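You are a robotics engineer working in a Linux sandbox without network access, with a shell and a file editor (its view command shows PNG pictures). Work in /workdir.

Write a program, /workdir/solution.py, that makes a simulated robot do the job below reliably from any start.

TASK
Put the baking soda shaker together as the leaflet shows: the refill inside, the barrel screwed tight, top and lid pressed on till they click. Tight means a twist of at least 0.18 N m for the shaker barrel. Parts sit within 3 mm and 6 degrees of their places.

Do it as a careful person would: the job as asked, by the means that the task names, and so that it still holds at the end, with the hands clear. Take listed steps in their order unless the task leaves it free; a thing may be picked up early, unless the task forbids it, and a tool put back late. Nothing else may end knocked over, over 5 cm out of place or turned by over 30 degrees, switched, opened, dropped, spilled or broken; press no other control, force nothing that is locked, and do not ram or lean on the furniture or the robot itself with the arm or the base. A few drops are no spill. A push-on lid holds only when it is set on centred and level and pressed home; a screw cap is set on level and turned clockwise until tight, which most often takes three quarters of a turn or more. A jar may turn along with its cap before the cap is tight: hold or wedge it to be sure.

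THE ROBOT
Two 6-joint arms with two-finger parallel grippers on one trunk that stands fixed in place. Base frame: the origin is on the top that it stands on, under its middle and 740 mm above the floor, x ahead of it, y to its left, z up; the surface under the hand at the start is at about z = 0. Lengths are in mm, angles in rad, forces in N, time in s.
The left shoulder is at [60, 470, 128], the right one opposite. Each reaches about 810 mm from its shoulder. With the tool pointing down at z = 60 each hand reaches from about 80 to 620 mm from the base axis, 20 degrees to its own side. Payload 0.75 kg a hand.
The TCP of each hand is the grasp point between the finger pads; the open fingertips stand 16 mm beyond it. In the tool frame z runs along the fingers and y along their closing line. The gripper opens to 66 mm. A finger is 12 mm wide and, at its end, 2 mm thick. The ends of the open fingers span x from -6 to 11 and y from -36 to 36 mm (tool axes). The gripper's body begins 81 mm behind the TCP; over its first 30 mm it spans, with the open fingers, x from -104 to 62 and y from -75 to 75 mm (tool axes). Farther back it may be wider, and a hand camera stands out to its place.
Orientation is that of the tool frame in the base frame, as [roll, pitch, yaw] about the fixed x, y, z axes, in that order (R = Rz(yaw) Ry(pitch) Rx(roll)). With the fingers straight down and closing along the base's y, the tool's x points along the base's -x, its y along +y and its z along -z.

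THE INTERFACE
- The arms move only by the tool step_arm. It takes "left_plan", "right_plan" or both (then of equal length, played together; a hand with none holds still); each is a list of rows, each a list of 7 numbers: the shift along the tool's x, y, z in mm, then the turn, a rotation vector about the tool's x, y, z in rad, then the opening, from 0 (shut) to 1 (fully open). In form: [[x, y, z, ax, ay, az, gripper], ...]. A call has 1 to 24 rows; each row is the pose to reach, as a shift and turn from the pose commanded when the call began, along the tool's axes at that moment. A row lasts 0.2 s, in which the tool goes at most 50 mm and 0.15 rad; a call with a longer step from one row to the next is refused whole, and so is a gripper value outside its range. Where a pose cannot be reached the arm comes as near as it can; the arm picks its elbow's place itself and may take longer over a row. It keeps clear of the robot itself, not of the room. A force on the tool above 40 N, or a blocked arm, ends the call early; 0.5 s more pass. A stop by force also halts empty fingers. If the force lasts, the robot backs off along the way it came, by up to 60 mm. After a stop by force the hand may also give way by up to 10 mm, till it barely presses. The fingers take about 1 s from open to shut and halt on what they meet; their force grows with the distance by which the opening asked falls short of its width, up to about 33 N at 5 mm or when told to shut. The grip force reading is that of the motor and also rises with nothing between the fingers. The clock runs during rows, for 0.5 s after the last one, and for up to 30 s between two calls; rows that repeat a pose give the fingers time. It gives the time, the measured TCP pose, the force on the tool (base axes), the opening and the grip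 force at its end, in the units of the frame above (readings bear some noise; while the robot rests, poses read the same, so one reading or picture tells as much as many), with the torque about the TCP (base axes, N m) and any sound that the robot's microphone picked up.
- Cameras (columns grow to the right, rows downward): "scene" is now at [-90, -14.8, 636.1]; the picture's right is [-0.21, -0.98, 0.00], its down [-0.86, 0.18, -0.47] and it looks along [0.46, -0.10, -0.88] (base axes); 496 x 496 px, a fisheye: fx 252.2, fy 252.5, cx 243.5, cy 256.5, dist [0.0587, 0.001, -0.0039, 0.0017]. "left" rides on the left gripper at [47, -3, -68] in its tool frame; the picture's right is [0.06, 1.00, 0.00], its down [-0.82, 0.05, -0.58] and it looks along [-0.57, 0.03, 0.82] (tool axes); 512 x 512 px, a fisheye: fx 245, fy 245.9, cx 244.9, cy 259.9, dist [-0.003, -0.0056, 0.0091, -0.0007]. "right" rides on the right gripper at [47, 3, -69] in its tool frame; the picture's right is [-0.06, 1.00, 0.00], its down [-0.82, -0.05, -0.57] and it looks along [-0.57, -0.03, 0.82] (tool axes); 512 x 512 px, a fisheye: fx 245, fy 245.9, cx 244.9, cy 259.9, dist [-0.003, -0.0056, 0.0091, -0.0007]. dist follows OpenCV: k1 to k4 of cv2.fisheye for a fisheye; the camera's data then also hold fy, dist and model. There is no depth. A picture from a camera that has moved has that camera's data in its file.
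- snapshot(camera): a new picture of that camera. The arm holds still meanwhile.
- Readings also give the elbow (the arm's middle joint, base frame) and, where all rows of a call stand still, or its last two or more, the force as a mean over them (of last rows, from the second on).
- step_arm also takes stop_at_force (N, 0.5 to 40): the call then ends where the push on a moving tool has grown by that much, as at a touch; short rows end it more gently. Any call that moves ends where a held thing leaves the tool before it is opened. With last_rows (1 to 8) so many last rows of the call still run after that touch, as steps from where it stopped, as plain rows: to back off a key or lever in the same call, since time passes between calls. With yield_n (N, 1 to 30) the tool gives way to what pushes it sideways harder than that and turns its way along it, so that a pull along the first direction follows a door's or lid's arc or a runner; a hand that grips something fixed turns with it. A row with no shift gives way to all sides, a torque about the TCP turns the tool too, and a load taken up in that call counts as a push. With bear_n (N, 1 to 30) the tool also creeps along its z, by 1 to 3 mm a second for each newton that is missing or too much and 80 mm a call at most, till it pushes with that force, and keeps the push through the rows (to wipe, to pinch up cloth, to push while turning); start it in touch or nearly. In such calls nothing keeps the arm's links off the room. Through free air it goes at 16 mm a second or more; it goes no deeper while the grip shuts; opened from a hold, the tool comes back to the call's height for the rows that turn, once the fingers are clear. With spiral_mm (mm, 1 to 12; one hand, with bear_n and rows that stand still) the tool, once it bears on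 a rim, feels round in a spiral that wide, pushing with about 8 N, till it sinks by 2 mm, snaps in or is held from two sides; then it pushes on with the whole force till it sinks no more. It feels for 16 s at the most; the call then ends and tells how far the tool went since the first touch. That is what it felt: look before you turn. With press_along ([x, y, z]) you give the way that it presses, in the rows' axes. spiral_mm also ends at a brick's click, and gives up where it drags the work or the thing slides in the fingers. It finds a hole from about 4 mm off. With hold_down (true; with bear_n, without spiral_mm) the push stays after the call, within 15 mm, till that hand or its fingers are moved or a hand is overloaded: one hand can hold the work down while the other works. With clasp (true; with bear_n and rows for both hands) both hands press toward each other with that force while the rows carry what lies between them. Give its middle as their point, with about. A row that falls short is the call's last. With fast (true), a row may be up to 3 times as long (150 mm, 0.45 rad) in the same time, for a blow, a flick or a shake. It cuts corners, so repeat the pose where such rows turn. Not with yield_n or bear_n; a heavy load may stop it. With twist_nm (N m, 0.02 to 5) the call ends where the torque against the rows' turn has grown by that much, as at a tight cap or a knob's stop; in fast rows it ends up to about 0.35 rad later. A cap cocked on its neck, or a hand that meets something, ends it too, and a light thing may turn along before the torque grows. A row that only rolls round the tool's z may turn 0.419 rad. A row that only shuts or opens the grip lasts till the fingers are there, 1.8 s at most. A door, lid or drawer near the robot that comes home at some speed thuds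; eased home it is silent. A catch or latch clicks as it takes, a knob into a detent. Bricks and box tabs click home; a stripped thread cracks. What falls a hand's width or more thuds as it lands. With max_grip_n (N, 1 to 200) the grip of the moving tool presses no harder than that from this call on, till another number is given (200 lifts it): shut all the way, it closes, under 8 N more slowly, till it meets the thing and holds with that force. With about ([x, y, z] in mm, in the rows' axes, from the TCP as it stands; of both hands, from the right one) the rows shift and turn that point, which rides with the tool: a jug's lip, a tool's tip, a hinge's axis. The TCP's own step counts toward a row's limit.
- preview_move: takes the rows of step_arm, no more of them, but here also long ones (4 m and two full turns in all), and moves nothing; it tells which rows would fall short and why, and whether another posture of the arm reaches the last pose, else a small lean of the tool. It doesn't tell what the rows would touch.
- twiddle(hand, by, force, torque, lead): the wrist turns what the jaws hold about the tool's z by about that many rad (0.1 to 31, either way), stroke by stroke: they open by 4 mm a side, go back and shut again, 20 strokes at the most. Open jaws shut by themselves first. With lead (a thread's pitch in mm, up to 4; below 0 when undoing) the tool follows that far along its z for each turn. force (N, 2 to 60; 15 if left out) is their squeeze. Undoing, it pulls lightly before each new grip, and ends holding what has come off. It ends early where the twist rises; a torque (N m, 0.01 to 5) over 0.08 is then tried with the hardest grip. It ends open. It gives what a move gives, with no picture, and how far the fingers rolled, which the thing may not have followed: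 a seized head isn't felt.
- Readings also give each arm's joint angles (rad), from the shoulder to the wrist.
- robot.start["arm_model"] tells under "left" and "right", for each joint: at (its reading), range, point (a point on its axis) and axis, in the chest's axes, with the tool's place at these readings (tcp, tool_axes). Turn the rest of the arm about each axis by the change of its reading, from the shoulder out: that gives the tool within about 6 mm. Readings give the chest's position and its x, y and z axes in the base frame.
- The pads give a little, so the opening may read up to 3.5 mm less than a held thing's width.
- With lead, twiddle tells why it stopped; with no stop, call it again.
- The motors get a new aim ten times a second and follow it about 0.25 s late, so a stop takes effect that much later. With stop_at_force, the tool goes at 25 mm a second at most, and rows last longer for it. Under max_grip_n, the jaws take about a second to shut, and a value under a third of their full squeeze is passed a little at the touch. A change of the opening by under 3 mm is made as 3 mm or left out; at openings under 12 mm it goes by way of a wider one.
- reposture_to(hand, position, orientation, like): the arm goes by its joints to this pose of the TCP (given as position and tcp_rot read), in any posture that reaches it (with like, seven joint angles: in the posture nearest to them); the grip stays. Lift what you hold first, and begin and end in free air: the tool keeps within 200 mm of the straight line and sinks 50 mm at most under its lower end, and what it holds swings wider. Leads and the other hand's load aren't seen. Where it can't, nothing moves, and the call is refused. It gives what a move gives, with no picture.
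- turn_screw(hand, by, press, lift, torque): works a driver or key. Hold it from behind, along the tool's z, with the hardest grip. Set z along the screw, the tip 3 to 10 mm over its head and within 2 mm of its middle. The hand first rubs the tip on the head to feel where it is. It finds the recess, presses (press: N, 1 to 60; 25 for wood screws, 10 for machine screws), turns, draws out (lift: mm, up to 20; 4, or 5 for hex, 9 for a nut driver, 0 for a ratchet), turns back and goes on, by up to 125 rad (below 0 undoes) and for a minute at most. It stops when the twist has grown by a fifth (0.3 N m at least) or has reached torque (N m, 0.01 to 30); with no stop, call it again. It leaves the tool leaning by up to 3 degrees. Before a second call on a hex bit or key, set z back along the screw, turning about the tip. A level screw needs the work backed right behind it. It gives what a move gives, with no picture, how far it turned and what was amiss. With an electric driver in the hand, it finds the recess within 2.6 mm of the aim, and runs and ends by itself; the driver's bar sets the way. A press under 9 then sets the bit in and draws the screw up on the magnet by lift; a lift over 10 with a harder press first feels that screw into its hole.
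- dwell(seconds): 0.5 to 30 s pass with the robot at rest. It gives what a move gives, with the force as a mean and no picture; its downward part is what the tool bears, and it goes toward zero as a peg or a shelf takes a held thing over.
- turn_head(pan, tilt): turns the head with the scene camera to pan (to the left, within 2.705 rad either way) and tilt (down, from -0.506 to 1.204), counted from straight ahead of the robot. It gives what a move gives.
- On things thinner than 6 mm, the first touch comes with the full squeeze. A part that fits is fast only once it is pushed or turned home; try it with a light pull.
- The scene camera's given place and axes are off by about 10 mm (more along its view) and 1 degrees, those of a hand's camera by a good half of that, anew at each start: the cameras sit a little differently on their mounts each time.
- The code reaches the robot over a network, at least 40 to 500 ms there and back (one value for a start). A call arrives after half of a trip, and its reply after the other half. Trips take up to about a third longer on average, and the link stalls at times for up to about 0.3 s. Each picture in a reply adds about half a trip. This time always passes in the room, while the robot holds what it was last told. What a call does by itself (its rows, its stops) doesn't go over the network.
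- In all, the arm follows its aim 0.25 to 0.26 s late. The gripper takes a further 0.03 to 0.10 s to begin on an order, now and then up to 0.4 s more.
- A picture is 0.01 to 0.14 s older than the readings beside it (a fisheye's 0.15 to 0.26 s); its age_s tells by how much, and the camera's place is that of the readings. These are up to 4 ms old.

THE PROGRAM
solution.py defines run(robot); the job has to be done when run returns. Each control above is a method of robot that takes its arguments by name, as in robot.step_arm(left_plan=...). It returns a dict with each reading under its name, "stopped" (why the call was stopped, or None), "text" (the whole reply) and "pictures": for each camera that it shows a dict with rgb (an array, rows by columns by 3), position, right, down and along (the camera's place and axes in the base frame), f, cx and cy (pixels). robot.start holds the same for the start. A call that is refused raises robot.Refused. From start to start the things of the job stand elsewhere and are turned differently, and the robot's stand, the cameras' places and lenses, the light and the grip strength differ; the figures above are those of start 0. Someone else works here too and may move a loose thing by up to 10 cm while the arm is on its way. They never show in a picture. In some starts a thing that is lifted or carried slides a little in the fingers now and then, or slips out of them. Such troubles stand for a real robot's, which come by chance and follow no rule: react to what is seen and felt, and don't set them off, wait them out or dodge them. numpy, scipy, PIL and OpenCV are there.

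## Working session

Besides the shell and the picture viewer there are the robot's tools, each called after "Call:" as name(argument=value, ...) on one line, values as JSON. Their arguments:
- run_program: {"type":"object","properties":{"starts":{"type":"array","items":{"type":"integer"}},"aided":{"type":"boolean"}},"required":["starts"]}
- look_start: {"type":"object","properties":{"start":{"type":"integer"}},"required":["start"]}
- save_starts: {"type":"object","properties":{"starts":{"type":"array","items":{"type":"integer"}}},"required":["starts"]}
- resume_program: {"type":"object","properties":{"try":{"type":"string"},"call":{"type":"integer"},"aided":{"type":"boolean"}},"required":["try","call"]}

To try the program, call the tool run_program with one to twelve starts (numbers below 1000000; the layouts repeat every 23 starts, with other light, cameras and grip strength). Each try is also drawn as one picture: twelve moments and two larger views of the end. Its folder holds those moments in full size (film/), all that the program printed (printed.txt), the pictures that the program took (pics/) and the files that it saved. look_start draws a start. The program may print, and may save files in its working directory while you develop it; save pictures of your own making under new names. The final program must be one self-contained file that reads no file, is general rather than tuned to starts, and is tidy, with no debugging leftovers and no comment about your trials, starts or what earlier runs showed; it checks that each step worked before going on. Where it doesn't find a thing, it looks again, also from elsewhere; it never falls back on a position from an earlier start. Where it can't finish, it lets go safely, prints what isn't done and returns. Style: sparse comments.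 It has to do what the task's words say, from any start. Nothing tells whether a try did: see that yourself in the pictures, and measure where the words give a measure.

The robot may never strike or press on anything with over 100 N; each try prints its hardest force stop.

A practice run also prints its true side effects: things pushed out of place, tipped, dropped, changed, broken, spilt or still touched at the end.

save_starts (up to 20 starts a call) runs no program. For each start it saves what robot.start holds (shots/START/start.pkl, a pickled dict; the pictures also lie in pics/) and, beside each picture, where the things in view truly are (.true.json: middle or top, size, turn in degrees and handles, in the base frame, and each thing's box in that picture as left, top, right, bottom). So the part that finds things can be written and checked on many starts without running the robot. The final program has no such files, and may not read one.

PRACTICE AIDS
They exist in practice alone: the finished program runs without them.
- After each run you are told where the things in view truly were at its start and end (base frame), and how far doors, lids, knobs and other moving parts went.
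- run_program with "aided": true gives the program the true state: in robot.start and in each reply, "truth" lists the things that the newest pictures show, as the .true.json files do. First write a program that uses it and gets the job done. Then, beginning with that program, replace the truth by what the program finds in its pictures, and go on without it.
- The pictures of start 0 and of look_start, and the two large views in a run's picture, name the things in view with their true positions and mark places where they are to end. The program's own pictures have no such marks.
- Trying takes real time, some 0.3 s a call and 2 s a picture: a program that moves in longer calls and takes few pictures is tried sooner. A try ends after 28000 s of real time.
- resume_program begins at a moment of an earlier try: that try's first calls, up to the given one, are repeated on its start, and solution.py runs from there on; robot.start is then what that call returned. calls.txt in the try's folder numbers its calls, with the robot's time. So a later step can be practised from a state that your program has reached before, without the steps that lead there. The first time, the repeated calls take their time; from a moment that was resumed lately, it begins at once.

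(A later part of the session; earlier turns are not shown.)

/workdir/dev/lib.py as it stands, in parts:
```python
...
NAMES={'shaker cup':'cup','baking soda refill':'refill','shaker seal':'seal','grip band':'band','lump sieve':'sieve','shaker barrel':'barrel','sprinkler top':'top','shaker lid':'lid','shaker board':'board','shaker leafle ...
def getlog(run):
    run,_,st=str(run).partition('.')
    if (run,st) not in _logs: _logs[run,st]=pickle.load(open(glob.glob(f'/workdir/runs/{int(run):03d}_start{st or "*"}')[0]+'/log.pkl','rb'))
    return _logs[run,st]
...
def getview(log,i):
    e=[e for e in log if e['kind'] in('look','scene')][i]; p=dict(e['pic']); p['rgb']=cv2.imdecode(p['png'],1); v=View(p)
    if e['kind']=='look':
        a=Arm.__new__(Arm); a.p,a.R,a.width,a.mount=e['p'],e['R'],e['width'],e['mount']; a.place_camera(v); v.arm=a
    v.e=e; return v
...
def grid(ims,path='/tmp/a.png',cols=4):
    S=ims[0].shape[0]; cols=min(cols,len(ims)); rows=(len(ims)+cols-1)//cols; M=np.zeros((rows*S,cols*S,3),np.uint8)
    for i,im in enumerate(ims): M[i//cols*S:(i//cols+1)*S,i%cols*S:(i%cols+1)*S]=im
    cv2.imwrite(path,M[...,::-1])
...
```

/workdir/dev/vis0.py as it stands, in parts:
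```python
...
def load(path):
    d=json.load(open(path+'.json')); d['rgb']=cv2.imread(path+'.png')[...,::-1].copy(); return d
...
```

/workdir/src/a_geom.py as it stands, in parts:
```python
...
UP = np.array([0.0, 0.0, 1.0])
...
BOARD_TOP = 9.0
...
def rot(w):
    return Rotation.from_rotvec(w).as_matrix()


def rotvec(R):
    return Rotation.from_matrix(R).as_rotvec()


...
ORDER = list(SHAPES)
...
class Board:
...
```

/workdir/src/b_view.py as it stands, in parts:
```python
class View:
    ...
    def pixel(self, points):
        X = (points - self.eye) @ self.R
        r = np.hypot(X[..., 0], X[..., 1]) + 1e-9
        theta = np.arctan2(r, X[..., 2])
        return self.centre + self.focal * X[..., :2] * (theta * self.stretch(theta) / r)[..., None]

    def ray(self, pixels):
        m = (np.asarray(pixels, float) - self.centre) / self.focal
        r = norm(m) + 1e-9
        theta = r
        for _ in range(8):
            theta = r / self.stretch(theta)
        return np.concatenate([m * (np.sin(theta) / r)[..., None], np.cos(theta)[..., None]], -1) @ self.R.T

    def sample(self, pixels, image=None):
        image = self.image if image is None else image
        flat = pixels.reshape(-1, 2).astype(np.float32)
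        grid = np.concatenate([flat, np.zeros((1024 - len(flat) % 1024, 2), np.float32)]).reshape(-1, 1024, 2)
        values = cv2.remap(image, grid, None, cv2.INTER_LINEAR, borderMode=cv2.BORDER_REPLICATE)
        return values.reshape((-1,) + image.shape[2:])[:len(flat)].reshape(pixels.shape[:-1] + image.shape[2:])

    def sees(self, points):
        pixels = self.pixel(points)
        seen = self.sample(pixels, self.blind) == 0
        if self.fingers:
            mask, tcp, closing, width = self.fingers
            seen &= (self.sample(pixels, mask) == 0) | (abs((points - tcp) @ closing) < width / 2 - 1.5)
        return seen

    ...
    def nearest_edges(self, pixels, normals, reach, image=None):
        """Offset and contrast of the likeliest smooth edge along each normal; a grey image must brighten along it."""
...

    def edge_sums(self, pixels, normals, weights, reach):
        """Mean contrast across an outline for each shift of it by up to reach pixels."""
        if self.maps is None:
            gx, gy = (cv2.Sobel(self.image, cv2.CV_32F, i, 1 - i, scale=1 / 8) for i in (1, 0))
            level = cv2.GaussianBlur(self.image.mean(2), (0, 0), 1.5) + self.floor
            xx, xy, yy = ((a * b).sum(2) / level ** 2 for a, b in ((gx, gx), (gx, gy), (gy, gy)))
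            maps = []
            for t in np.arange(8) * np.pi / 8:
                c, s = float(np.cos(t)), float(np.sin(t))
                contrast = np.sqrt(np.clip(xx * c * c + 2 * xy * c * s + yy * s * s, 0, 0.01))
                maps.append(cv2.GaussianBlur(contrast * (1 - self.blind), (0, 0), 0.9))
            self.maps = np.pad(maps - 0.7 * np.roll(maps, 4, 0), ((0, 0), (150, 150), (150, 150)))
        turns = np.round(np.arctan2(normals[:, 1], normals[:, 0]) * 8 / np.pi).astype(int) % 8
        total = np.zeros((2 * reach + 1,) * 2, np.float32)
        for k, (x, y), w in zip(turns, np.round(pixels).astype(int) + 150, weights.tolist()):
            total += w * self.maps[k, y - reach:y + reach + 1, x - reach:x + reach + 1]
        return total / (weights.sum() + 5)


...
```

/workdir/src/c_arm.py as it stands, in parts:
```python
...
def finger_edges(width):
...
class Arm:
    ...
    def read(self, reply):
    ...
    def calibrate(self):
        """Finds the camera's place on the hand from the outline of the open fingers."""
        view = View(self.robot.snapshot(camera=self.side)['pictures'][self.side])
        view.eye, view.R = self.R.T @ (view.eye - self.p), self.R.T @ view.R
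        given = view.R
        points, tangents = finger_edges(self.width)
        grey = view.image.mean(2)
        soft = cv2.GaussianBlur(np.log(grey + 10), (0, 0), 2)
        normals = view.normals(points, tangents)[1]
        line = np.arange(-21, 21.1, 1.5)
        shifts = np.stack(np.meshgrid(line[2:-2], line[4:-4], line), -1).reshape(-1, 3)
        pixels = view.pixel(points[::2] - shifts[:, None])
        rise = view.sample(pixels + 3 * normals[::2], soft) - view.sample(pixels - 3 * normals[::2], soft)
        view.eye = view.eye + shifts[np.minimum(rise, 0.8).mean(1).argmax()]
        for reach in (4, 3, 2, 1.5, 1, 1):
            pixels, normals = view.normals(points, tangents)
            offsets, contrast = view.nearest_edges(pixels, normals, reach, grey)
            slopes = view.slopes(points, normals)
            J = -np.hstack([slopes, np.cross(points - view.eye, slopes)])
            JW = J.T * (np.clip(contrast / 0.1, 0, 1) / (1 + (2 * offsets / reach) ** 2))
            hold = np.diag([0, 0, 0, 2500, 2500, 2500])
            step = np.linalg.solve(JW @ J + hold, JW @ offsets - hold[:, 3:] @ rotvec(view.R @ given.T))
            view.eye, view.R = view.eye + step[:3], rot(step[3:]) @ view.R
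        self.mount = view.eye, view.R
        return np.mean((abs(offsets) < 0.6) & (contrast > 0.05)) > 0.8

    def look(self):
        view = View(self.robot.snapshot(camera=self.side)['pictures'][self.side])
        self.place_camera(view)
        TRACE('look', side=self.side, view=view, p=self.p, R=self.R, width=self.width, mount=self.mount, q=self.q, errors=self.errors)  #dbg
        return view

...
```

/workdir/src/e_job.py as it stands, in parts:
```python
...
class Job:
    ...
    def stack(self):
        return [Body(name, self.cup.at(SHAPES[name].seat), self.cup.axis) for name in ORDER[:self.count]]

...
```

View /tmp/a.png

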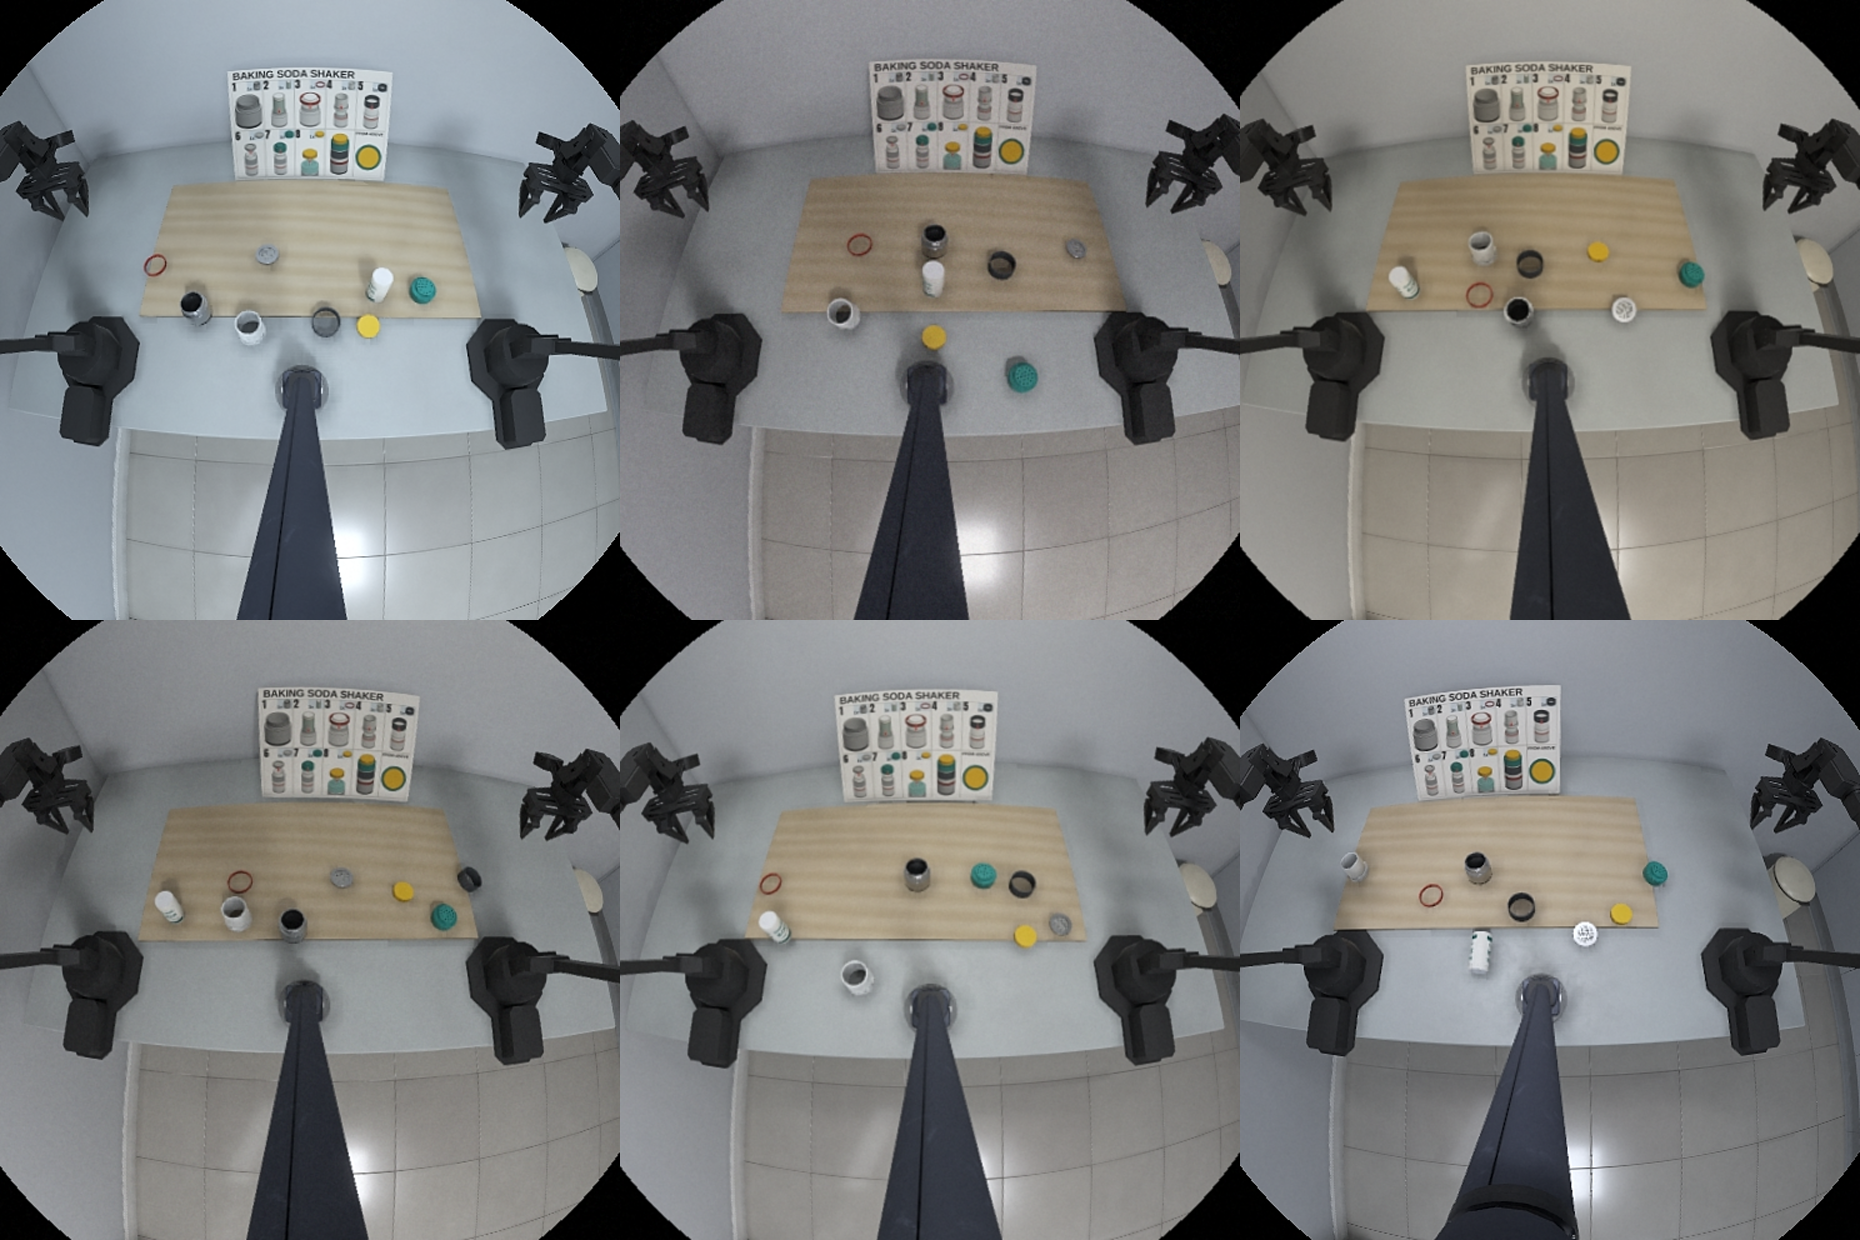

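Call:
run_program(starts=[35,36,37,38,39,40,41,42,43,44,45], aided=true)

```text
start 35: the program ran to its end; ended at 7 s after 10 calls; force stops 0; side effects: none; picture: runs/035_start35/film.png
truly, at the start (base frame, mm): shaker cup middle [314.0, 41.0, 38.0], turned 176.0 degrees; baking soda refill middle [96.0, 162.0, 21.0], turned 86.0 degrees; shaker seal middle [326.0, 458.0, 13.0], turned 78.0 degrees; grip band middle [154.0, -15.0, 21.0], turned -137.0 degrees; lump sieve middle [306.0, -46.0, 17.0], turned 32.0 degrees; shaker barrel middle [207.0, 360.0, 38.0], turned 176.0 degrees; sprinkler top middle [283.0, -257.0, 25.0], turned -124.0 degrees; shaker lid middle [169.0, -108.0, 15.0], turned -140.0 degrees; shaker board middle [370.0, 80.0, 5.0], turned -90.0 degrees
truly, at the end (base frame, mm): shaker cup middle [314.0, 41.0, 38.0], turned 176.0 degrees; baking soda refill middle [96.0, 162.0, 21.0], turned 86.0 degrees; shaker seal middle [326.0, 458.0, 13.0], turned 78.0 degrees; grip band middle [154.0, -15.0, 21.0], turned -137.0 degrees; lump sieve middle [306.0, -46.0, 17.0], turned 32.0 degrees; shaker barrel middle [207.0, 360.0, 38.0], turned 176.0 degrees; sprinkler top middle [283.0, -257.0, 25.0], turned -124.0 degrees; shaker lid middle [169.0, -108.0, 15.0], turned -140.0 degrees
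real 13 cpu 0

start 36: the program ran to its end; ended at 7 s after 10 calls; force stops 0; side effects: none; picture: runs/035_start36/film.png
truly, at the start (base frame, mm): shaker cup middle [137.0, 156.0, 34.0], turned 2.0 degrees; baking soda refill middle [215.0, 370.0, 50.0], turned -179.0 degrees; shaker seal middle [251.0, 240.0, 13.0], turned 112.0 degrees; grip band middle [112.0, 55.0, 14.0], turned 138.0 degrees; lump sieve middle [156.0, -179.0, 14.0], turned 80.0 degrees; shaker barrel middle [150.0, 260.0, 35.0], turned 169.0 degrees; sprinkler top middle [211.0, -293.0, 25.0], turned 142.0 degrees; shaker lid middle [299.0, -3.0, 15.0], turned -142.0 degrees; shaker board middle [370.0, 30.0, 5.0], turned -90.0 degrees; shaker leaflet middle [677.0, 30.0, 133.0], turned -90.0 degrees
truly, at the end (base frame, mm): shaker cup middle [137.0, 156.0, 34.0], turned 2.0 degrees; baking soda refill middle [215.0, 370.0, 50.0], turned -179.0 degrees; shaker seal middle [251.0, 240.0, 13.0], turned 112.0 degrees; grip band middle [112.0, 55.0, 14.0], turned 138.0 degrees; lump sieve middle [156.0, -179.0, 14.0], turned 80.0 degrees; shaker barrel middle [150.0, 260.0, 35.0], turned 169.0 degrees; sprinkler top middle [211.0, -293.0, 25.0], turned 142.0 degrees; shaker lid middle [299.0, -3.0, 15.0], turned -142.0 degrees
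real 15 cpu 0

start 37: the program ran to its end; ended at 8 s after 10 calls; force stops 0; side effects: none; picture: runs/035_start37/film.png
truly, at the start (base frame, mm): shaker cup middle [140.0, -233.0, 34.0], turned 19.0 degrees; baking soda refill middle [303.0, 105.0, 50.0], turned 51.0 degrees; shaker seal middle [306.0, 300.0, 13.0], turned 27.0 degrees; grip band middle [275.0, -363.0, 23.0], turned -64.0 degrees; lump sieve middle [190.0, 50.0, 17.0], turned 137.0 degrees; shaker barrel middle [150.0, 143.0, 35.0], turned -4.0 degrees; sprinkler top middle [249.0, -243.0, 25.0], turned -105.0 degrees; shaker lid middle [252.0, -104.0, 15.0], turned -154.0 degrees; shaker board middle [370.0, 30.0, 5.0], turned -90.0 degrees; shaker leaflet middle [680.0, 47.0, 133.0], turned -90.0 degrees
truly, at the end (base frame, mm): shaker cup middle [140.0, -233.0, 34.0], turned 19.0 degrees; baking soda refill middle [303.0, 105.0, 50.0], turned 51.0 degrees; shaker seal middle [306.0, 300.0, 13.0], turned 27.0 degrees; grip band middle [275.0, -363.0, 23.0], turned -64.0 degrees; lump sieve middle [190.0, 50.0, 17.0], turned 137.0 degrees; shaker barrel middle [150.0, 143.0, 35.0], turned -4.0 degrees; sprinkler top middle [249.0, -243.0, 25.0], turned -105.0 degrees; shaker lid middle [252.0, -104.0, 15.0], turned -154.0 degrees
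real 14 cpu 0

start 38: the program ran to its end; ended at 8 s after 10 calls; force stops 0; side effects: none; picture: runs/035_start38/film.png
truly, at the start (base frame, mm): shaker cup middle [224.0, -26.0, 38.0], turned -8.0 degrees; baking soda refill middle [164.0, 124.0, 50.0], turned 166.0 degrees; shaker seal middle [233.0, 221.0, 13.0], turned 3.0 degrees; grip band middle [129.0, -95.0, 19.0], turned -116.0 degrees; lump sieve middle [289.0, 81.0, 17.0], turned -63.0 degrees; shaker barrel middle [117.0, 48.0, 29.0], turned -89.0 degrees; sprinkler top middle [303.0, -375.0, 25.0], turned 165.0 degrees; shaker lid middle [185.0, -312.0, 15.0], turned -66.0 degrees; shaker board middle [356.0, 8.0, 5.0], turned -91.0 degrees; shaker leaflet middle [677.0, 30.0, 133.0], turned -90.0 degrees
truly, at the end (base frame, mm): shaker cup middle [224.0, -26.0, 38.0], turned -8.0 degrees; baking soda refill middle [164.0, 124.0, 50.0], turned 166.0 degrees; shaker seal middle [233.0, 221.0, 13.0], turned 3.0 degrees; grip band middle [129.0, -95.0, 19.0], turned -116.0 degrees; lump sieve middle [289.0, 81.0, 17.0], turned -63.0 degrees; shaker barrel middle [117.0, 48.0, 29.0], turned -89.0 degrees; sprinkler top middle [303.0, -375.0, 25.0], turned 165.0 degrees; shaker lid middle [185.0, -312.0, 15.0], turned -66.0 degrees
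real 17 cpu 0

start 39: the program ran to its end; ended at 11 s after 10 calls; force stops 0; side effects: none; picture: runs/035_start39/film.png
truly, at the start (base frame, mm): shaker cup middle [220.0, -106.0, 38.0], turned 123.0 degrees; baking soda refill middle [318.0, -165.0, 50.0], turned 141.0 degrees; shaker seal middle [239.0, 242.0, 13.0], turned -96.0 degrees; grip band middle [230.0, -200.0, 23.0], turned -90.0 degrees; lump sieve middle [20.0, -143.0, 8.0], turned 169.0 degrees; shaker barrel middle [152.0, 153.0, 36.0], turned -51.0 degrees; sprinkler top middle [263.0, -291.0, 25.0], turned 75.0 degrees; shaker lid middle [177.0, 45.0, 15.0], turned 154.0 degrees; shaker board middle [370.0, -70.0, 5.0], turned -90.0 degrees
truly, at the end (base frame, mm): shaker cup middle [220.0, -106.0, 38.0], turned 123.0 degrees; baking soda refill middle [318.0, -165.0, 50.0], turned 141.0 degrees; shaker seal middle [239.0, 242.0, 13.0], turned -96.0 degrees; grip band middle [230.0, -200.0, 23.0], turned -90.0 degrees; lump sieve middle [20.0, -143.0, 8.0], turned 169.0 degrees; shaker barrel middle [152.0, 153.0, 36.0], turned -51.0 degrees; sprinkler top middle [263.0, -291.0, 25.0], turned 75.0 degrees; shaker lid middle [177.0, 45.0, 15.0], turned 154.0 degrees
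real 12 cpu 0

start 40: the program ran to its end; ended at 7 s after 10 calls; force stops 0; side effects: none; picture: runs/035_start40/film.png
truly, at the start (base frame, mm): shaker cup middle [297.0, 128.0, 38.0], turned -170.0 degrees; baking soda refill middle [201.0, 96.0, 50.0], turned 71.0 degrees; shaker seal middle [207.0, 324.0, 13.0], turned 52.0 degrees; grip band middle [218.0, -153.0, 23.0], turned -114.0 degrees; lump sieve middle [40.0, -102.0, 8.0], turned -148.0 degrees; shaker barrel middle [311.0, 405.0, 38.0], turned 20.0 degrees; sprinkler top middle [293.0, -356.0, 25.0], turned 36.0 degrees; shaker lid middle [139.0, -66.0, 12.0], turned -157.0 degrees; shaker board middle [358.0, 10.0, 5.0], turned -90.0 degrees; shaker leaflet middle [677.0, 30.0, 133.0], turned -90.0 degrees
truly, at the end (base frame, mm): shaker cup middle [297.0, 128.0, 38.0], turned -170.0 degrees; baking soda refill middle [201.0, 96.0, 50.0], turned 71.0 degrees; shaker seal middle [207.0, 324.0, 13.0], turned 52.0 degrees; grip band middle [218.0, -153.0, 23.0], turned -114.0 degrees; lump sieve middle [40.0, -102.0, 8.0], turned -148.0 degrees; shaker barrel middle [311.0, 405.0, 38.0], turned 20.0 degrees; sprinkler top middle [293.0, -356.0, 25.0], turned 36.0 degrees; shaker lid middle [139.0, -66.0, 12.0], turned -157.0 degrees
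real 10 cpu 0

start 41: the program ran to its end; ended at 7 s after 10 calls; force stops 0; side effects: none; picture: runs/035_start41/film.png
truly, at the start (base frame, mm): shaker cup middle [222.0, 163.0, 38.0], turned 91.0 degrees; baking soda refill middle [168.0, 19.0, 50.0], turned 116.0 degrees; shaker seal middle [313.0, 143.0, 13.0], turned 119.0 degrees; grip band middle [284.0, -58.0, 23.0], turned 113.0 degrees; lump sieve middle [302.0, -148.0, 17.0], turned 133.0 degrees; shaker barrel middle [146.0, 246.0, 36.0], turned -86.0 degrees; sprinkler top middle [304.0, -329.0, 25.0], turned -77.0 degrees; shaker lid middle [53.0, -125.0, 6.0], turned 11.0 degrees; shaker board middle [360.0, 38.0, 5.0], turned -91.0 degrees; shaker leaflet middle [677.0, 30.0, 133.0], turned -90.0 degrees
truly, at the end (base frame, mm): shaker cup middle [222.0, 163.0, 38.0], turned 91.0 degrees; baking soda refill middle [168.0, 19.0, 50.0], turned 116.0 degrees; shaker seal middle [313.0, 143.0, 13.0], turned 119.0 degrees; grip band middle [284.0, -58.0, 23.0], turned 113.0 degrees; lump sieve middle [302.0, -148.0, 17.0], turned 133.0 degrees; shaker barrel middle [146.0, 246.0, 36.0], turned -86.0 degrees; sprinkler top middle [304.0, -329.0, 25.0], turned -77.0 degrees; shaker lid middle [53.0, -125.0, 6.0], turned 11.0 degrees
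real 15 cpu 0

start 42: the program ran to its end; ended at 8 s after 10 calls; force stops 0; side effects: none; picture: runs/035_start42/film.png
truly, at the start (base frame, mm): shaker cup middle [254.0, 125.0, 38.0], turned 15.0 degrees; baking soda refill middle [256.0, 251.0, 50.0], turned 135.0 degrees; shaker seal middle [306.0, 396.0, 13.0], turned -92.0 degrees; grip band middle [280.0, 0.0, 23.0], turned -22.0 degrees; lump sieve middle [197.0, -228.0, 17.0], turned 31.0 degrees; shaker barrel middle [218.0, 374.0, 38.0], turned -32.0 degrees; sprinkler top middle [298.0, -173.0, 25.0], turned 11.0 degrees; shaker lid middle [109.0, 76.0, 6.0], turned -167.0 degrees; shaker board middle [357.0, 84.0, 5.0], turned -92.0 degrees; shaker leaflet middle [677.0, 80.0, 133.0], turned -90.0 degrees
truly, at the end (base frame, mm): shaker cup middle [254.0, 125.0, 38.0], turned 15.0 degrees; baking soda refill middle [256.0, 251.0, 50.0], turned 135.0 degrees; shaker seal middle [306.0, 396.0, 13.0], turned -92.0 degrees; grip band middle [280.0, 0.0, 23.0], turned -22.0 degrees; lump sieve middle [197.0, -228.0, 17.0], turned 31.0 degrees; shaker barrel middle [218.0, 374.0, 38.0], turned -32.0 degrees; sprinkler top middle [298.0, -173.0, 25.0], turned 11.0 degrees; shaker lid middle [109.0, 76.0, 6.0], turned -167.0 degrees; shaker board middle [357.0, 84.0, 5.0], turned -92.0 degrees
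real 12 cpu 0

start 43: the program ran to its end; ended at 8 s after 10 calls; force stops 0; side effects: none; picture: runs/035_start43/film.png
truly, at the start (base frame, mm): shaker cup middle [172.0, 140.0, 38.0], turned 76.0 degrees; baking soda refill middle [89.0, 265.0, 21.0], turned 85.0 degrees; shaker seal middle [311.0, 191.0, 13.0], turned 84.0 degrees; grip band middle [250.0, 27.0, 23.0], turned -111.0 degrees; lump sieve middle [309.0, -159.0, 17.0], turned -78.0 degrees; shaker barrel middle [254.0, 344.0, 38.0], turned -141.0 degrees; sprinkler top middle [285.0, -310.0, 25.0], turned 76.0 degrees; shaker lid middle [158.0, 55.0, 13.0], turned 174.0 degrees; shaker board middle [370.0, 30.0, 5.0], turned -90.0 degrees; shaker leaflet middle [677.0, 30.0, 133.0], turned -90.0 degrees
truly, at the end (base frame, mm): shaker cup middle [172.0, 140.0, 38.0], turned 76.0 degrees; baking soda refill middle [89.0, 265.0, 21.0], turned 85.0 degrees; shaker seal middle [311.0, 191.0, 13.0], turned 84.0 degrees; grip band middle [250.0, 27.0, 23.0], turned -111.0 degrees; lump sieve middle [309.0, -159.0, 17.0], turned -78.0 degrees; shaker barrel middle [254.0, 344.0, 38.0], turned -141.0 degrees; sprinkler top middle [285.0, -310.0, 25.0], turned 76.0 degrees; shaker lid middle [158.0, 55.0, 13.0], turned 174.0 degrees
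real 10 cpu 0

start 44: the program ran to its end; ended at 9 s after 10 calls; force stops 0; side effects: none; picture: runs/035_start44/film.png
truly, at the start (base frame, mm): shaker cup middle [153.0, 47.0, 36.0], turned 31.0 degrees; baking soda refill middle [289.0, 354.0, 50.0], turned -165.0 degrees; shaker seal middle [103.0, 169.0, 4.0], turned 29.0 degrees; grip band middle [212.0, -82.0, 23.0], turned -179.0 degrees; lump sieve middle [309.0, 151.0, 17.0], turned -129.0 degrees; shaker barrel middle [257.0, 263.0, 38.0], turned 25.0 degrees; sprinkler top middle [178.0, -212.0, 25.0], turned -10.0 degrees; shaker lid middle [319.0, -199.0, 15.0], turned 97.0 degrees; shaker board middle [370.0, 30.0, 5.0], turned -90.0 degrees; shaker leaflet middle [677.0, 30.0, 133.0], turned -90.0 degrees
truly, at the end (base frame, mm): shaker cup middle [153.0, 47.0, 36.0], turned 31.0 degrees; baking soda refill middle [289.0, 354.0, 50.0], turned -165.0 degrees; shaker seal middle [103.0, 169.0, 4.0], turned 29.0 degrees; grip band middle [212.0, -82.0, 23.0], turned -179.0 degrees; lump sieve middle [309.0, 151.0, 17.0], turned -129.0 degrees; shaker barrel middle [257.0, 263.0, 38.0], turned 25.0 degrees; sprinkler top middle [178.0, -212.0, 25.0], turned -10.0 degrees; shaker lid middle [319.0, -199.0, 15.0], turned 97.0 degrees
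real 14 cpu 0

start 45: the program ran to its end; ended at 9 s after 10 calls; force stops 0; side effects: none; picture: runs/035_start45/film.png
truly, at the start (base frame, mm): shaker cup middle [310.0, -209.0, 38.0], turned -104.0 degrees; baking soda refill middle [15.0, 157.0, 41.0], turned 10.0 degrees; shaker seal middle [269.0, 186.0, 13.0], turned 155.0 degrees; grip band middle [199.0, -343.0, 23.0], turned 96.0 degrees; lump sieve middle [310.0, -110.0, 17.0], turned -161.0 degrees; shaker barrel middle [296.0, 25.0, 38.0], turned -14.0 degrees; sprinkler top middle [145.0, -186.0, 21.0], turned 24.0 degrees; shaker lid middle [147.0, 2.0, 11.0], turned -160.0 degrees; shaker board middle [370.0, -20.0, 5.0], turned -90.0 degrees
truly, at the end (base frame, mm): shaker cup middle [310.0, -209.0, 38.0], turned -104.0 degrees; baking soda refill middle [15.0, 157.0, 41.0], turned 10.0 degrees; shaker seal middle [269.0, 186.0, 13.0], turned 155.0 degrees; grip band middle [199.0, -343.0, 23.0], turned 96.0 degrees; lump sieve middle [310.0, -110.0, 17.0], turned -161.0 degrees; shaker barrel middle [296.0, 25.0, 38.0], turned -14.0 degrees; sprinkler top middle [145.0, -186.0, 21.0], turned 24.0 degrees; shaker lid middle [147.0, 2.0, 11.0], turned -160.0 degrees
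real 13 cpu 0
```

```bash
cd /workdir
cat > dev/sc.py <<'E'
import sys; sys.path.insert(0,'/workdir/dev')
from lib import *
def scene(s,i=0):
    v=getview(getlog(f'{34 if s<35 else 35}.{s}'),i)
    v.truth={NAMES[k]:t for k,t in v.e['truth'].items() if k in NAMES}
    return v
E
cat > /tmp/s1.py <<'E'
import sys; sys.path.insert(0,'/workdir/dev')
from sc import *
rows=[]
for n in ORDER:
    row=[]
    for s in range(23,46):
        v=scene(s); c=v.pixel(np.array(v.truth[n]['centre'],float))
        im=cv2.getRectSubPix(v.rgb,(52,52),tuple(map(float,c)))
        row.append(cv2.resize(im,(104,104),interpolation=cv2.INTER_CUBIC))
    rows+=row+[row[0]*0]
grid(rows,cols=12)
E
python3 /tmp/s1.py
```

```text
(no output)
```

View /tmp/a.png

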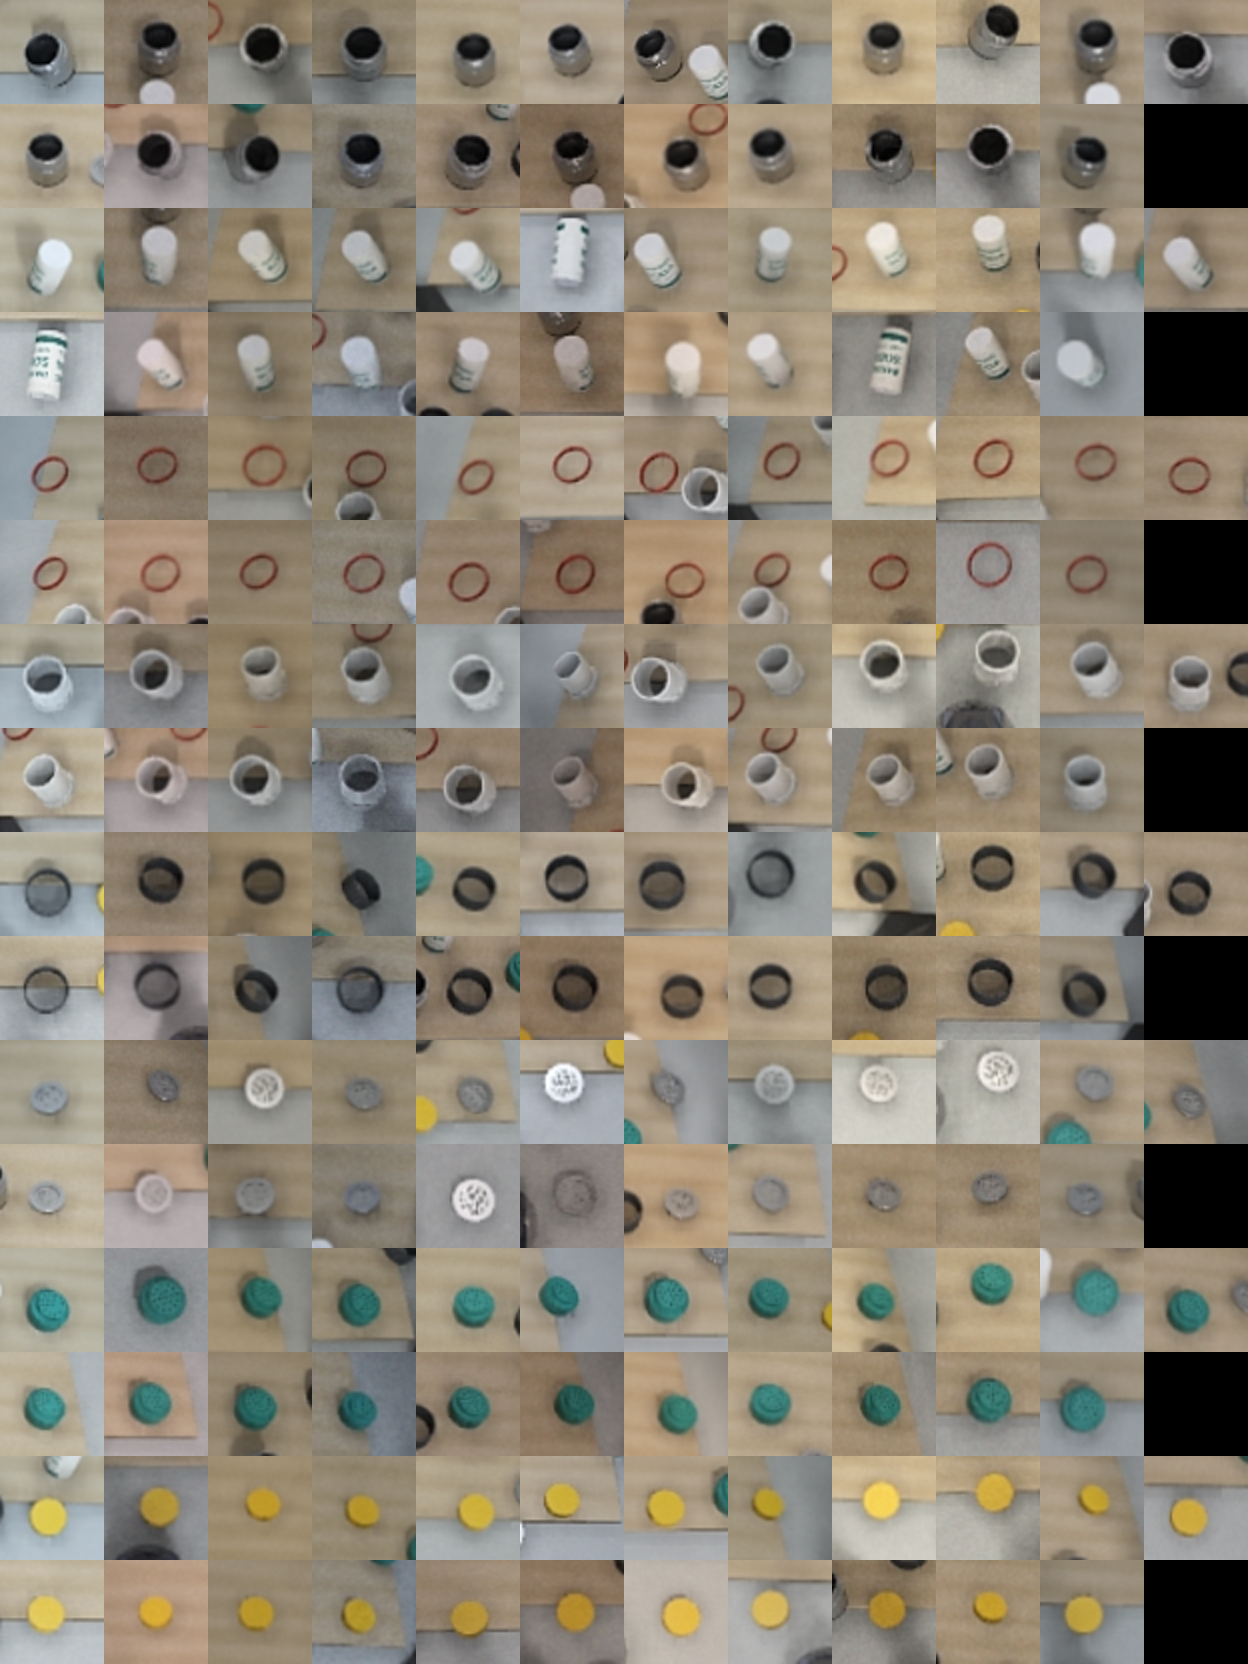

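```bash
cd /workdir && cat > /tmp/s2.py <<'E'
import sys; sys.path.insert(0,'/workdir/dev')
from sc import *
ims=[]
for s in (23,28,33,40):
    v=scene(s)
    for cy,cx in ((470,40),(0,10),(-470,40)):
        x,y=np.meshgrid(np.linspace(cx+150,cx-150,300),np.linspace(cy+150,cy-150,300),indexing='ij')
        P=np.stack([x,y,0*x+10],-1)
        im=v.sample(v.pixel(P),cv2.resize(v.rgb,None,fx=1,fy=1).astype(np.float32)); im=(255*(im/255)**0.5).astype(np.uint8)
        im[::50,::3]=(255,0,0); im[::3,::50]=(255,0,0)
        ims.append(im)
grid(ims,cols=3)
E
python3 /tmp/s2.py; python3 - <<'E'
import pickle
for s in (0,1,2,3):
    d=pickle.load(open(f'/workdir/shots/{s}/start.pkl','rb'))
    print(d['arm_model']['left']['point'][0], d['arm_model']['right']['point'][0], d['chest position'], d['pictures']['scene']['position'])
E
```

```text
[60.0, 470.0, -48.0] [60.0, -470.0, -48.0] [-0.0, 0.0, 128.0] [-90.  -14.8 636.1]
[60.0, 470.0, -48.0] [60.0, -470.0, -48.0] [0.1, 0.1, 128.1] [-95.9  14.7 631.2]
[60.0, 470.0, -48.0] [60.0, -470.0, -48.0] [0.1, -0.0, 128.1] [-98.7  -2.4 628.1]
[60.0, 470.0, -48.0] [60.0, -470.0, -48.0] [0.2, 0.1, 127.9] [-98.6   0.8 628.1]
```

View /tmp/a.png

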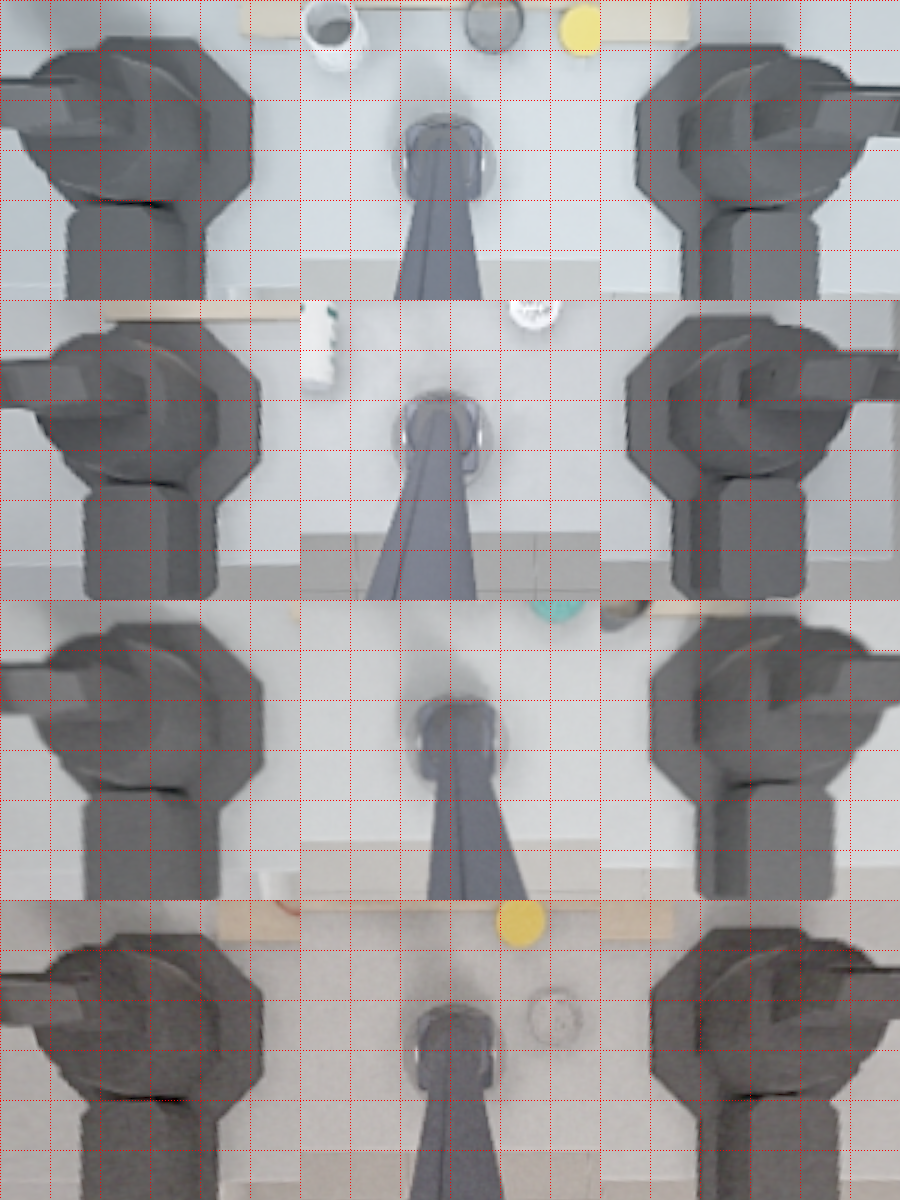

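```bash
cd /workdir && python3 - <<'E'
import re
p='src/b_view.py'; s=open(p).read()
s=s.replace('''    def edge_sums(self,''','''    def align(self, points, tangents, step):
        """Moves the camera till a dark outline whose place is known fits the picture; gives the share that fits."""
        eye, R, grey = self.eye, self.R, self.image.mean(2)
        soft = cv2.GaussianBlur(np.log(grey + 10), (0, 0), 2)
        normals = self.normals(points, tangents)[1]
        line = np.arange(-14, 15) * step
        shifts = np.stack(np.meshgrid(line[2:-2], line[4:-4], line), -1).reshape(-1, 3)
        pixels = self.pixel(points[::2] - shifts[:, None])
        rise = self.sample(pixels + 3 * normals[::2], soft) - self.sample(pixels - 3 * normals[::2], soft)
        self.eye = eye + shifts[np.minimum(rise, 0.8).mean(1).argmax()]
        hold = np.diag([0.008] * 3 + [2500] * 3)
        for reach in (4, 3, 2, 1.5, 1, 1):
            pixels, normals = self.normals(points, tangents)
            offsets, contrast = self.nearest_edges(pixels, normals, reach, grey)
            slopes = self.slopes(points, normals)
            J = -np.hstack([slopes, np.cross(points - self.eye, slopes)])
            JW = J.T * (np.clip(contrast / 0.1, 0, 1) / (1 + (2 * offsets / reach) ** 2))
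            change = np.linalg.solve(JW @ J + hold, JW @ offsets - hold @ np.r_[self.eye - eye, rotvec(self.R @ R.T)])
            self.eye, self.R = self.eye + change[:3], rot(change[3:]) @ self.R
        return np.mean((abs(offsets) < 0.6) & (contrast > 0.05))

    def edge_sums(self,''')
open(p,'w').write(s)
p='src/c_arm.py'; s=open(p).read()
a=s.index("        given = view.R\n"); b=s.index("    def look(self):")
s=s[:a]+'''        share = view.align(*finger_edges(self.width), 1.5)
        self.mount = view.eye, view.R
        return share > 0.8

'''+s[b:]
open(p,'w').write(s)
E
cat > src/d_scene.py <<'E'


SHOULDERS = np.array([[60.0, 470.0], [60.0, -470.0]])
PLATE = 102.5


def plate_edges():
    """The sides of the arms' eight-sided foot plates that the scene camera sees."""
    points, tangents = [], []
    for x, y in SHOULDERS:
        for turn, z in ((0, 10), (45, 5), (90, 0), (135, 0)):
            out, along, _ = rot(UP * np.radians(turn) * -np.sign(y)).T
            points.append([x, y, z] + PLATE * out + np.linspace(-32, 32, 10)[:, None] * along)
            tangents.append(np.tile(-along, (10, 1)))
    return np.concatenate(points), np.concatenate(tangents)


def ground(view, z):
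    rays = view.ray(np.indices(view.blind.shape)[::-1].transpose(1, 2, 0))
    return view.eye + rays * ((z - view.eye[2]) / np.minimum(rays[..., 2], -0.01))[..., None]


def find_board(view):
    x, y = np.meshgrid(np.arange(40.0, 650, 2), np.arange(-640.0, 640, 2))
    colours = np.log(view.sample(view.pixel(np.stack([x, y, 0 * x + BOARD_TOP], -1))) + 4)
    warmth = colours[..., 0] - colours[..., 2]
    table, wood = (np.median(warmth[(abs(x - middle) < 45) & (abs(y) < 300)]) for middle in (85, 430))
    mask = cv2.morphologyEx((abs(warmth - wood) < (wood - table) / 2).astype(np.uint8), cv2.MORPH_OPEN, np.ones((9, 9), np.uint8))
    _, labels, stats, _ = cv2.connectedComponentsWithStats(mask)
    mask = labels == 1 + stats[1:, cv2.CC_STAT_AREA].argmax()
    middle, size, turn = cv2.minAreaRect(np.float32(np.column_stack([x[mask], y[mask]])))
    return Board(np.array(middle), np.radians((turn + 45) % 90 - 45)), sorted(size)
E
cat > /tmp/s3.py <<'E'
import sys; sys.path.insert(0,'/workdir/dev')
from sc import *
for s in range(23,46):
  for i in (0,):
    v=scene(s,i); e0,R0=v.eye,v.R
    sh=v.align(*plate_edges(),3)
    b,size=find_board(v); t=v.truth.get('board')
    # colour centroid errors for lid / top / seal
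    out=[]
    for n,f in (('lid',lambda c:c[...,1]-c[...,2]-0.9),('top',lambda c:c[...,1]-c[...,0]-0.5),('seal',lambda c:c[...,0]-c[...,1]-0.55)):
        c=np.array(v.truth[n]['centre'],float); px=v.pixel(c); L=np.log(v.image+4); m=f(L)>0
        yy,xx=np.nonzero(m); k=np.hypot(xx-px[0],yy-px[1])<18
        r=v.ray([(xx[k].min()+xx[k].max())/2,(yy[k].min()+yy[k].max())/2]); out.append((v.eye+r*(c[2]-v.eye[2])/r[2]-c)[:2])
    print(s,round(sh,2),v.eye-e0,np.degrees(rotvec(v.R@R0.T)),'board',b.middle-t['centre'][:2],round(np.degrees(b.yaw)-t['yaw']-90,1),np.round(size),*out)
E
python3 /tmp/s3.py
```

```text
Traceback (most recent call last):
  File "/tmp/s3.py", line 13, in <module>
    r=v.ray([(xx[k].min()+xx[k].max())/2,(yy[k].min()+yy[k].max())/2]); out.append((v.eye+r*(c[2]-v.eye[2])/r[2]-c)[:2])
              ~~~~~~~~~^^
ValueError: zero-size array to reduction operation minimum which has no identity
```

```bash
cd /workdir && sed -i 's/L=np.log(v.image+4); m=f(L)>0/L=np.log(v.image+4); L=L-np.median(L[280:300,150:350].reshape(-1,3),0); m=f(L)>0/; s/c\[...,1\]-c\[...,2\]-0.9/c[...,1]-c[...,2]-0.7/; s/c\[...,1\]-c\[...,0\]-0.5/c[...,1]-c[...,0]-0.4/; s/c\[...,0\]-c\[...,1\]-0.55/c[...,0]-c[...,1]-0.36/' /tmp/s3.py && python3 /tmp/s3.py
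```

```text
Traceback (most recent call last):
  File "/tmp/s3.py", line 14, in <module>
    print(s,round(sh,2),v.eye-e0,np.degrees(rotvec(v.R@R0.T)),'board',b.middle-t['centre'][:2],round(np.degrees(b.yaw)-t['yaw']-90,1),np.round(size),*out)
                                                                               ~^^^^^^^^^^
TypeError: 'NoneType' object is not subscriptable
```

```bash
cd /workdir && sed -i "s/t=v.truth.get('board')/t=v.truth.get('board') or dict(centre=[0,0],yaw=-90)/" /tmp/s3.py && python3 /tmp/s3.py
```

```text
23 0.96 [ 1.3 -1.3  1.1] [-0.4 -0.8  0.3] board [372. -21.] 0.0 [416. 798.] [-0.1  1.3] [-0.5  0.4] [ 0.8 -0.7]
24 0.96 [  0.2  -1.7 -12.3] [ 0.7 -0.2 -0.1] board [ 2.  -0.6] -0.2 [421. 803.] [-2.   0.1] [-2.1  1. ] [0.5 1.3]
25 0.96 [-10.2   3.2  -0.8] [ 0.3 -0.5 -0.2] board [ 4.7 -0.2] 0.2 [423. 804.] [ 3.2 -0.9] [-1.7 -1.1] [ 1.3 -1.1]
26 0.96 [-8.1 -0.2  7.7] [-0.3 -0.5  0.7] board [-0.2 -0.4] 0.3 [415. 798.] [ 0.2 -0.3] [-1.1  1.3] [0.6 2. ]
27 0.98 [-4.1  2.  -1.2] [ 0.9 -1.  -0.2] board [-0.3  0.1] 0.2 [416. 795.] [ 0.5 -0.7] [-2.2  0.9] [-1.1 -2.9]
28 0.98 [-12.6  -0.9  19.9] [-0.3  0.5 -0.4] board [-2. -1.] 0.0 [416. 790.] [-0.6  1.9] [-3.6  2.2] [-0.9 -0.2]
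29 0.95 [  2.2  -6.2 -15. ] [-0.6 -0.6 -0.9] board [ 6. -1.] 0.0 [426. 806.] [0.1 0.3] [-0.7 -0.7] [1.  0.4]
30 0.98 [-18.   -1.9  15.7] [-0.6 -0.1  0.1] board [2. 0.] 0.0 [416. 796.] [0.3 2.2] [-1.5 -0.3] [-0.1 -1. ]
31 0.91 [-17.4  -3.2  14.5] [-0.4  0.1  0.9] board [-5. -0.] 0.0 [414. 792.] [-1.5 -1.2] [-6.6  3.6] [-1.3  2.4]
32 0.98 [-13.8   3.5  -7.1] [ 1.1  0.5 -1.3] board [372.  30.] 0.0 [420. 800.] [ 1.1 -1. ] [-3.  -0.7] [0.2 0.4]
33 0.96 [-11.    4.1   0. ] [ 0.2 -0.1 -0.3] board [3.3 0.8] -0.3 [423. 804.] [ 2.4 -0.8] [ 1.1 -1.4] [1.4 0.5]
34 0.98 [-0.4 -2.4  0.3] [-0.8 -1.   0.3] board [3. 0.] 0.0 [418. 800.] [0.9 0.3] [-2.7  1.2] [0.5 1.7]
35 0.91 [-3.  -0.2  5.1] [-0.6 -0.2  0.1] board [-1.6 -0.9] 0.2 [415. 795.] [0.7 0.9] [-2.3  1.2] [-3.9 -3.9]
36 0.96 [-11.8  -0.1  15.6] [ 0.2 -0.3 -0.3] board [2. 0.] 0.0 [420. 800.] [1.3 1.4] [-0.9  0.6] [-0.2  2.5]
37 0.91 [-7.4 -5.5  0.5] [-0.2 -0.7  0.6] board [ 4. -1.] 0.0 [420. 802.] [ 0.1 -0.1] [-3.   0.1] [1.8 1.1]
38 0.94 [-7.7  3.   7.2] [-0.7 -0.6  0.3] board [2.8 0.9] -0.3 [419. 803.] [-0.1 -1.3] [-2.3  0.5] [1.7 0.1]
39 0.91 [ 0.8 -2.3 -3.7] [ 0.8 -0.8 -1. ] board [-0.3 -0. ] -0.2 [417. 797.] [-1.1 -0.1] [-2.  -0.2] [ 1.  -0.9]
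40 0.96 [-7.1  1.1 -2.6] [ 0.4 -0.8 -0.2] board [5.3 1. ] -0.4 [423. 804.] [ 0.4 -0.6] [ 0.4 -3.3] [0.1 0.2]
41 0.98 [-6.   4.2 13.9] [ 0.4 -0.8  0.4] board [ 0.8 -0.8] 0.2 [420. 799.] [-0.  -0.4] [-1.8  0.3] [-1.  -0.7]
42 0.96 [-8.4 -1.8 -1. ] [-0.8 -0.5 -0.3] board [ 2.  -0.3] 0.6 [421. 803.] [12.6  8.3] [-0.3 -0.2] [3.5 5.5]
43 0.91 [-12.3   2.2  13.5] [ 0.1 -0.3  0.1] board [ 1.4 -0.6] 0.2 [421. 800.] [ 1.5 -0.5] [ 0.1 -1.4] [0.5 0.8]
44 0.91 [-9.1  4.8 -4.9] [-0.4 -0.1  0.4] board [1. 1.] 0.0 [418. 798.] [ 0.  -0.6] [-1.4  0.3] [1.  0.9]
45 0.98 [-3.8 -6.7  4. ] [-0.5 -0.6  0.6] board [ 4. -1.] 0.0 [420. 802.] [2.2 1.1] [-0.1  1.1] [0.5 0.8]
```

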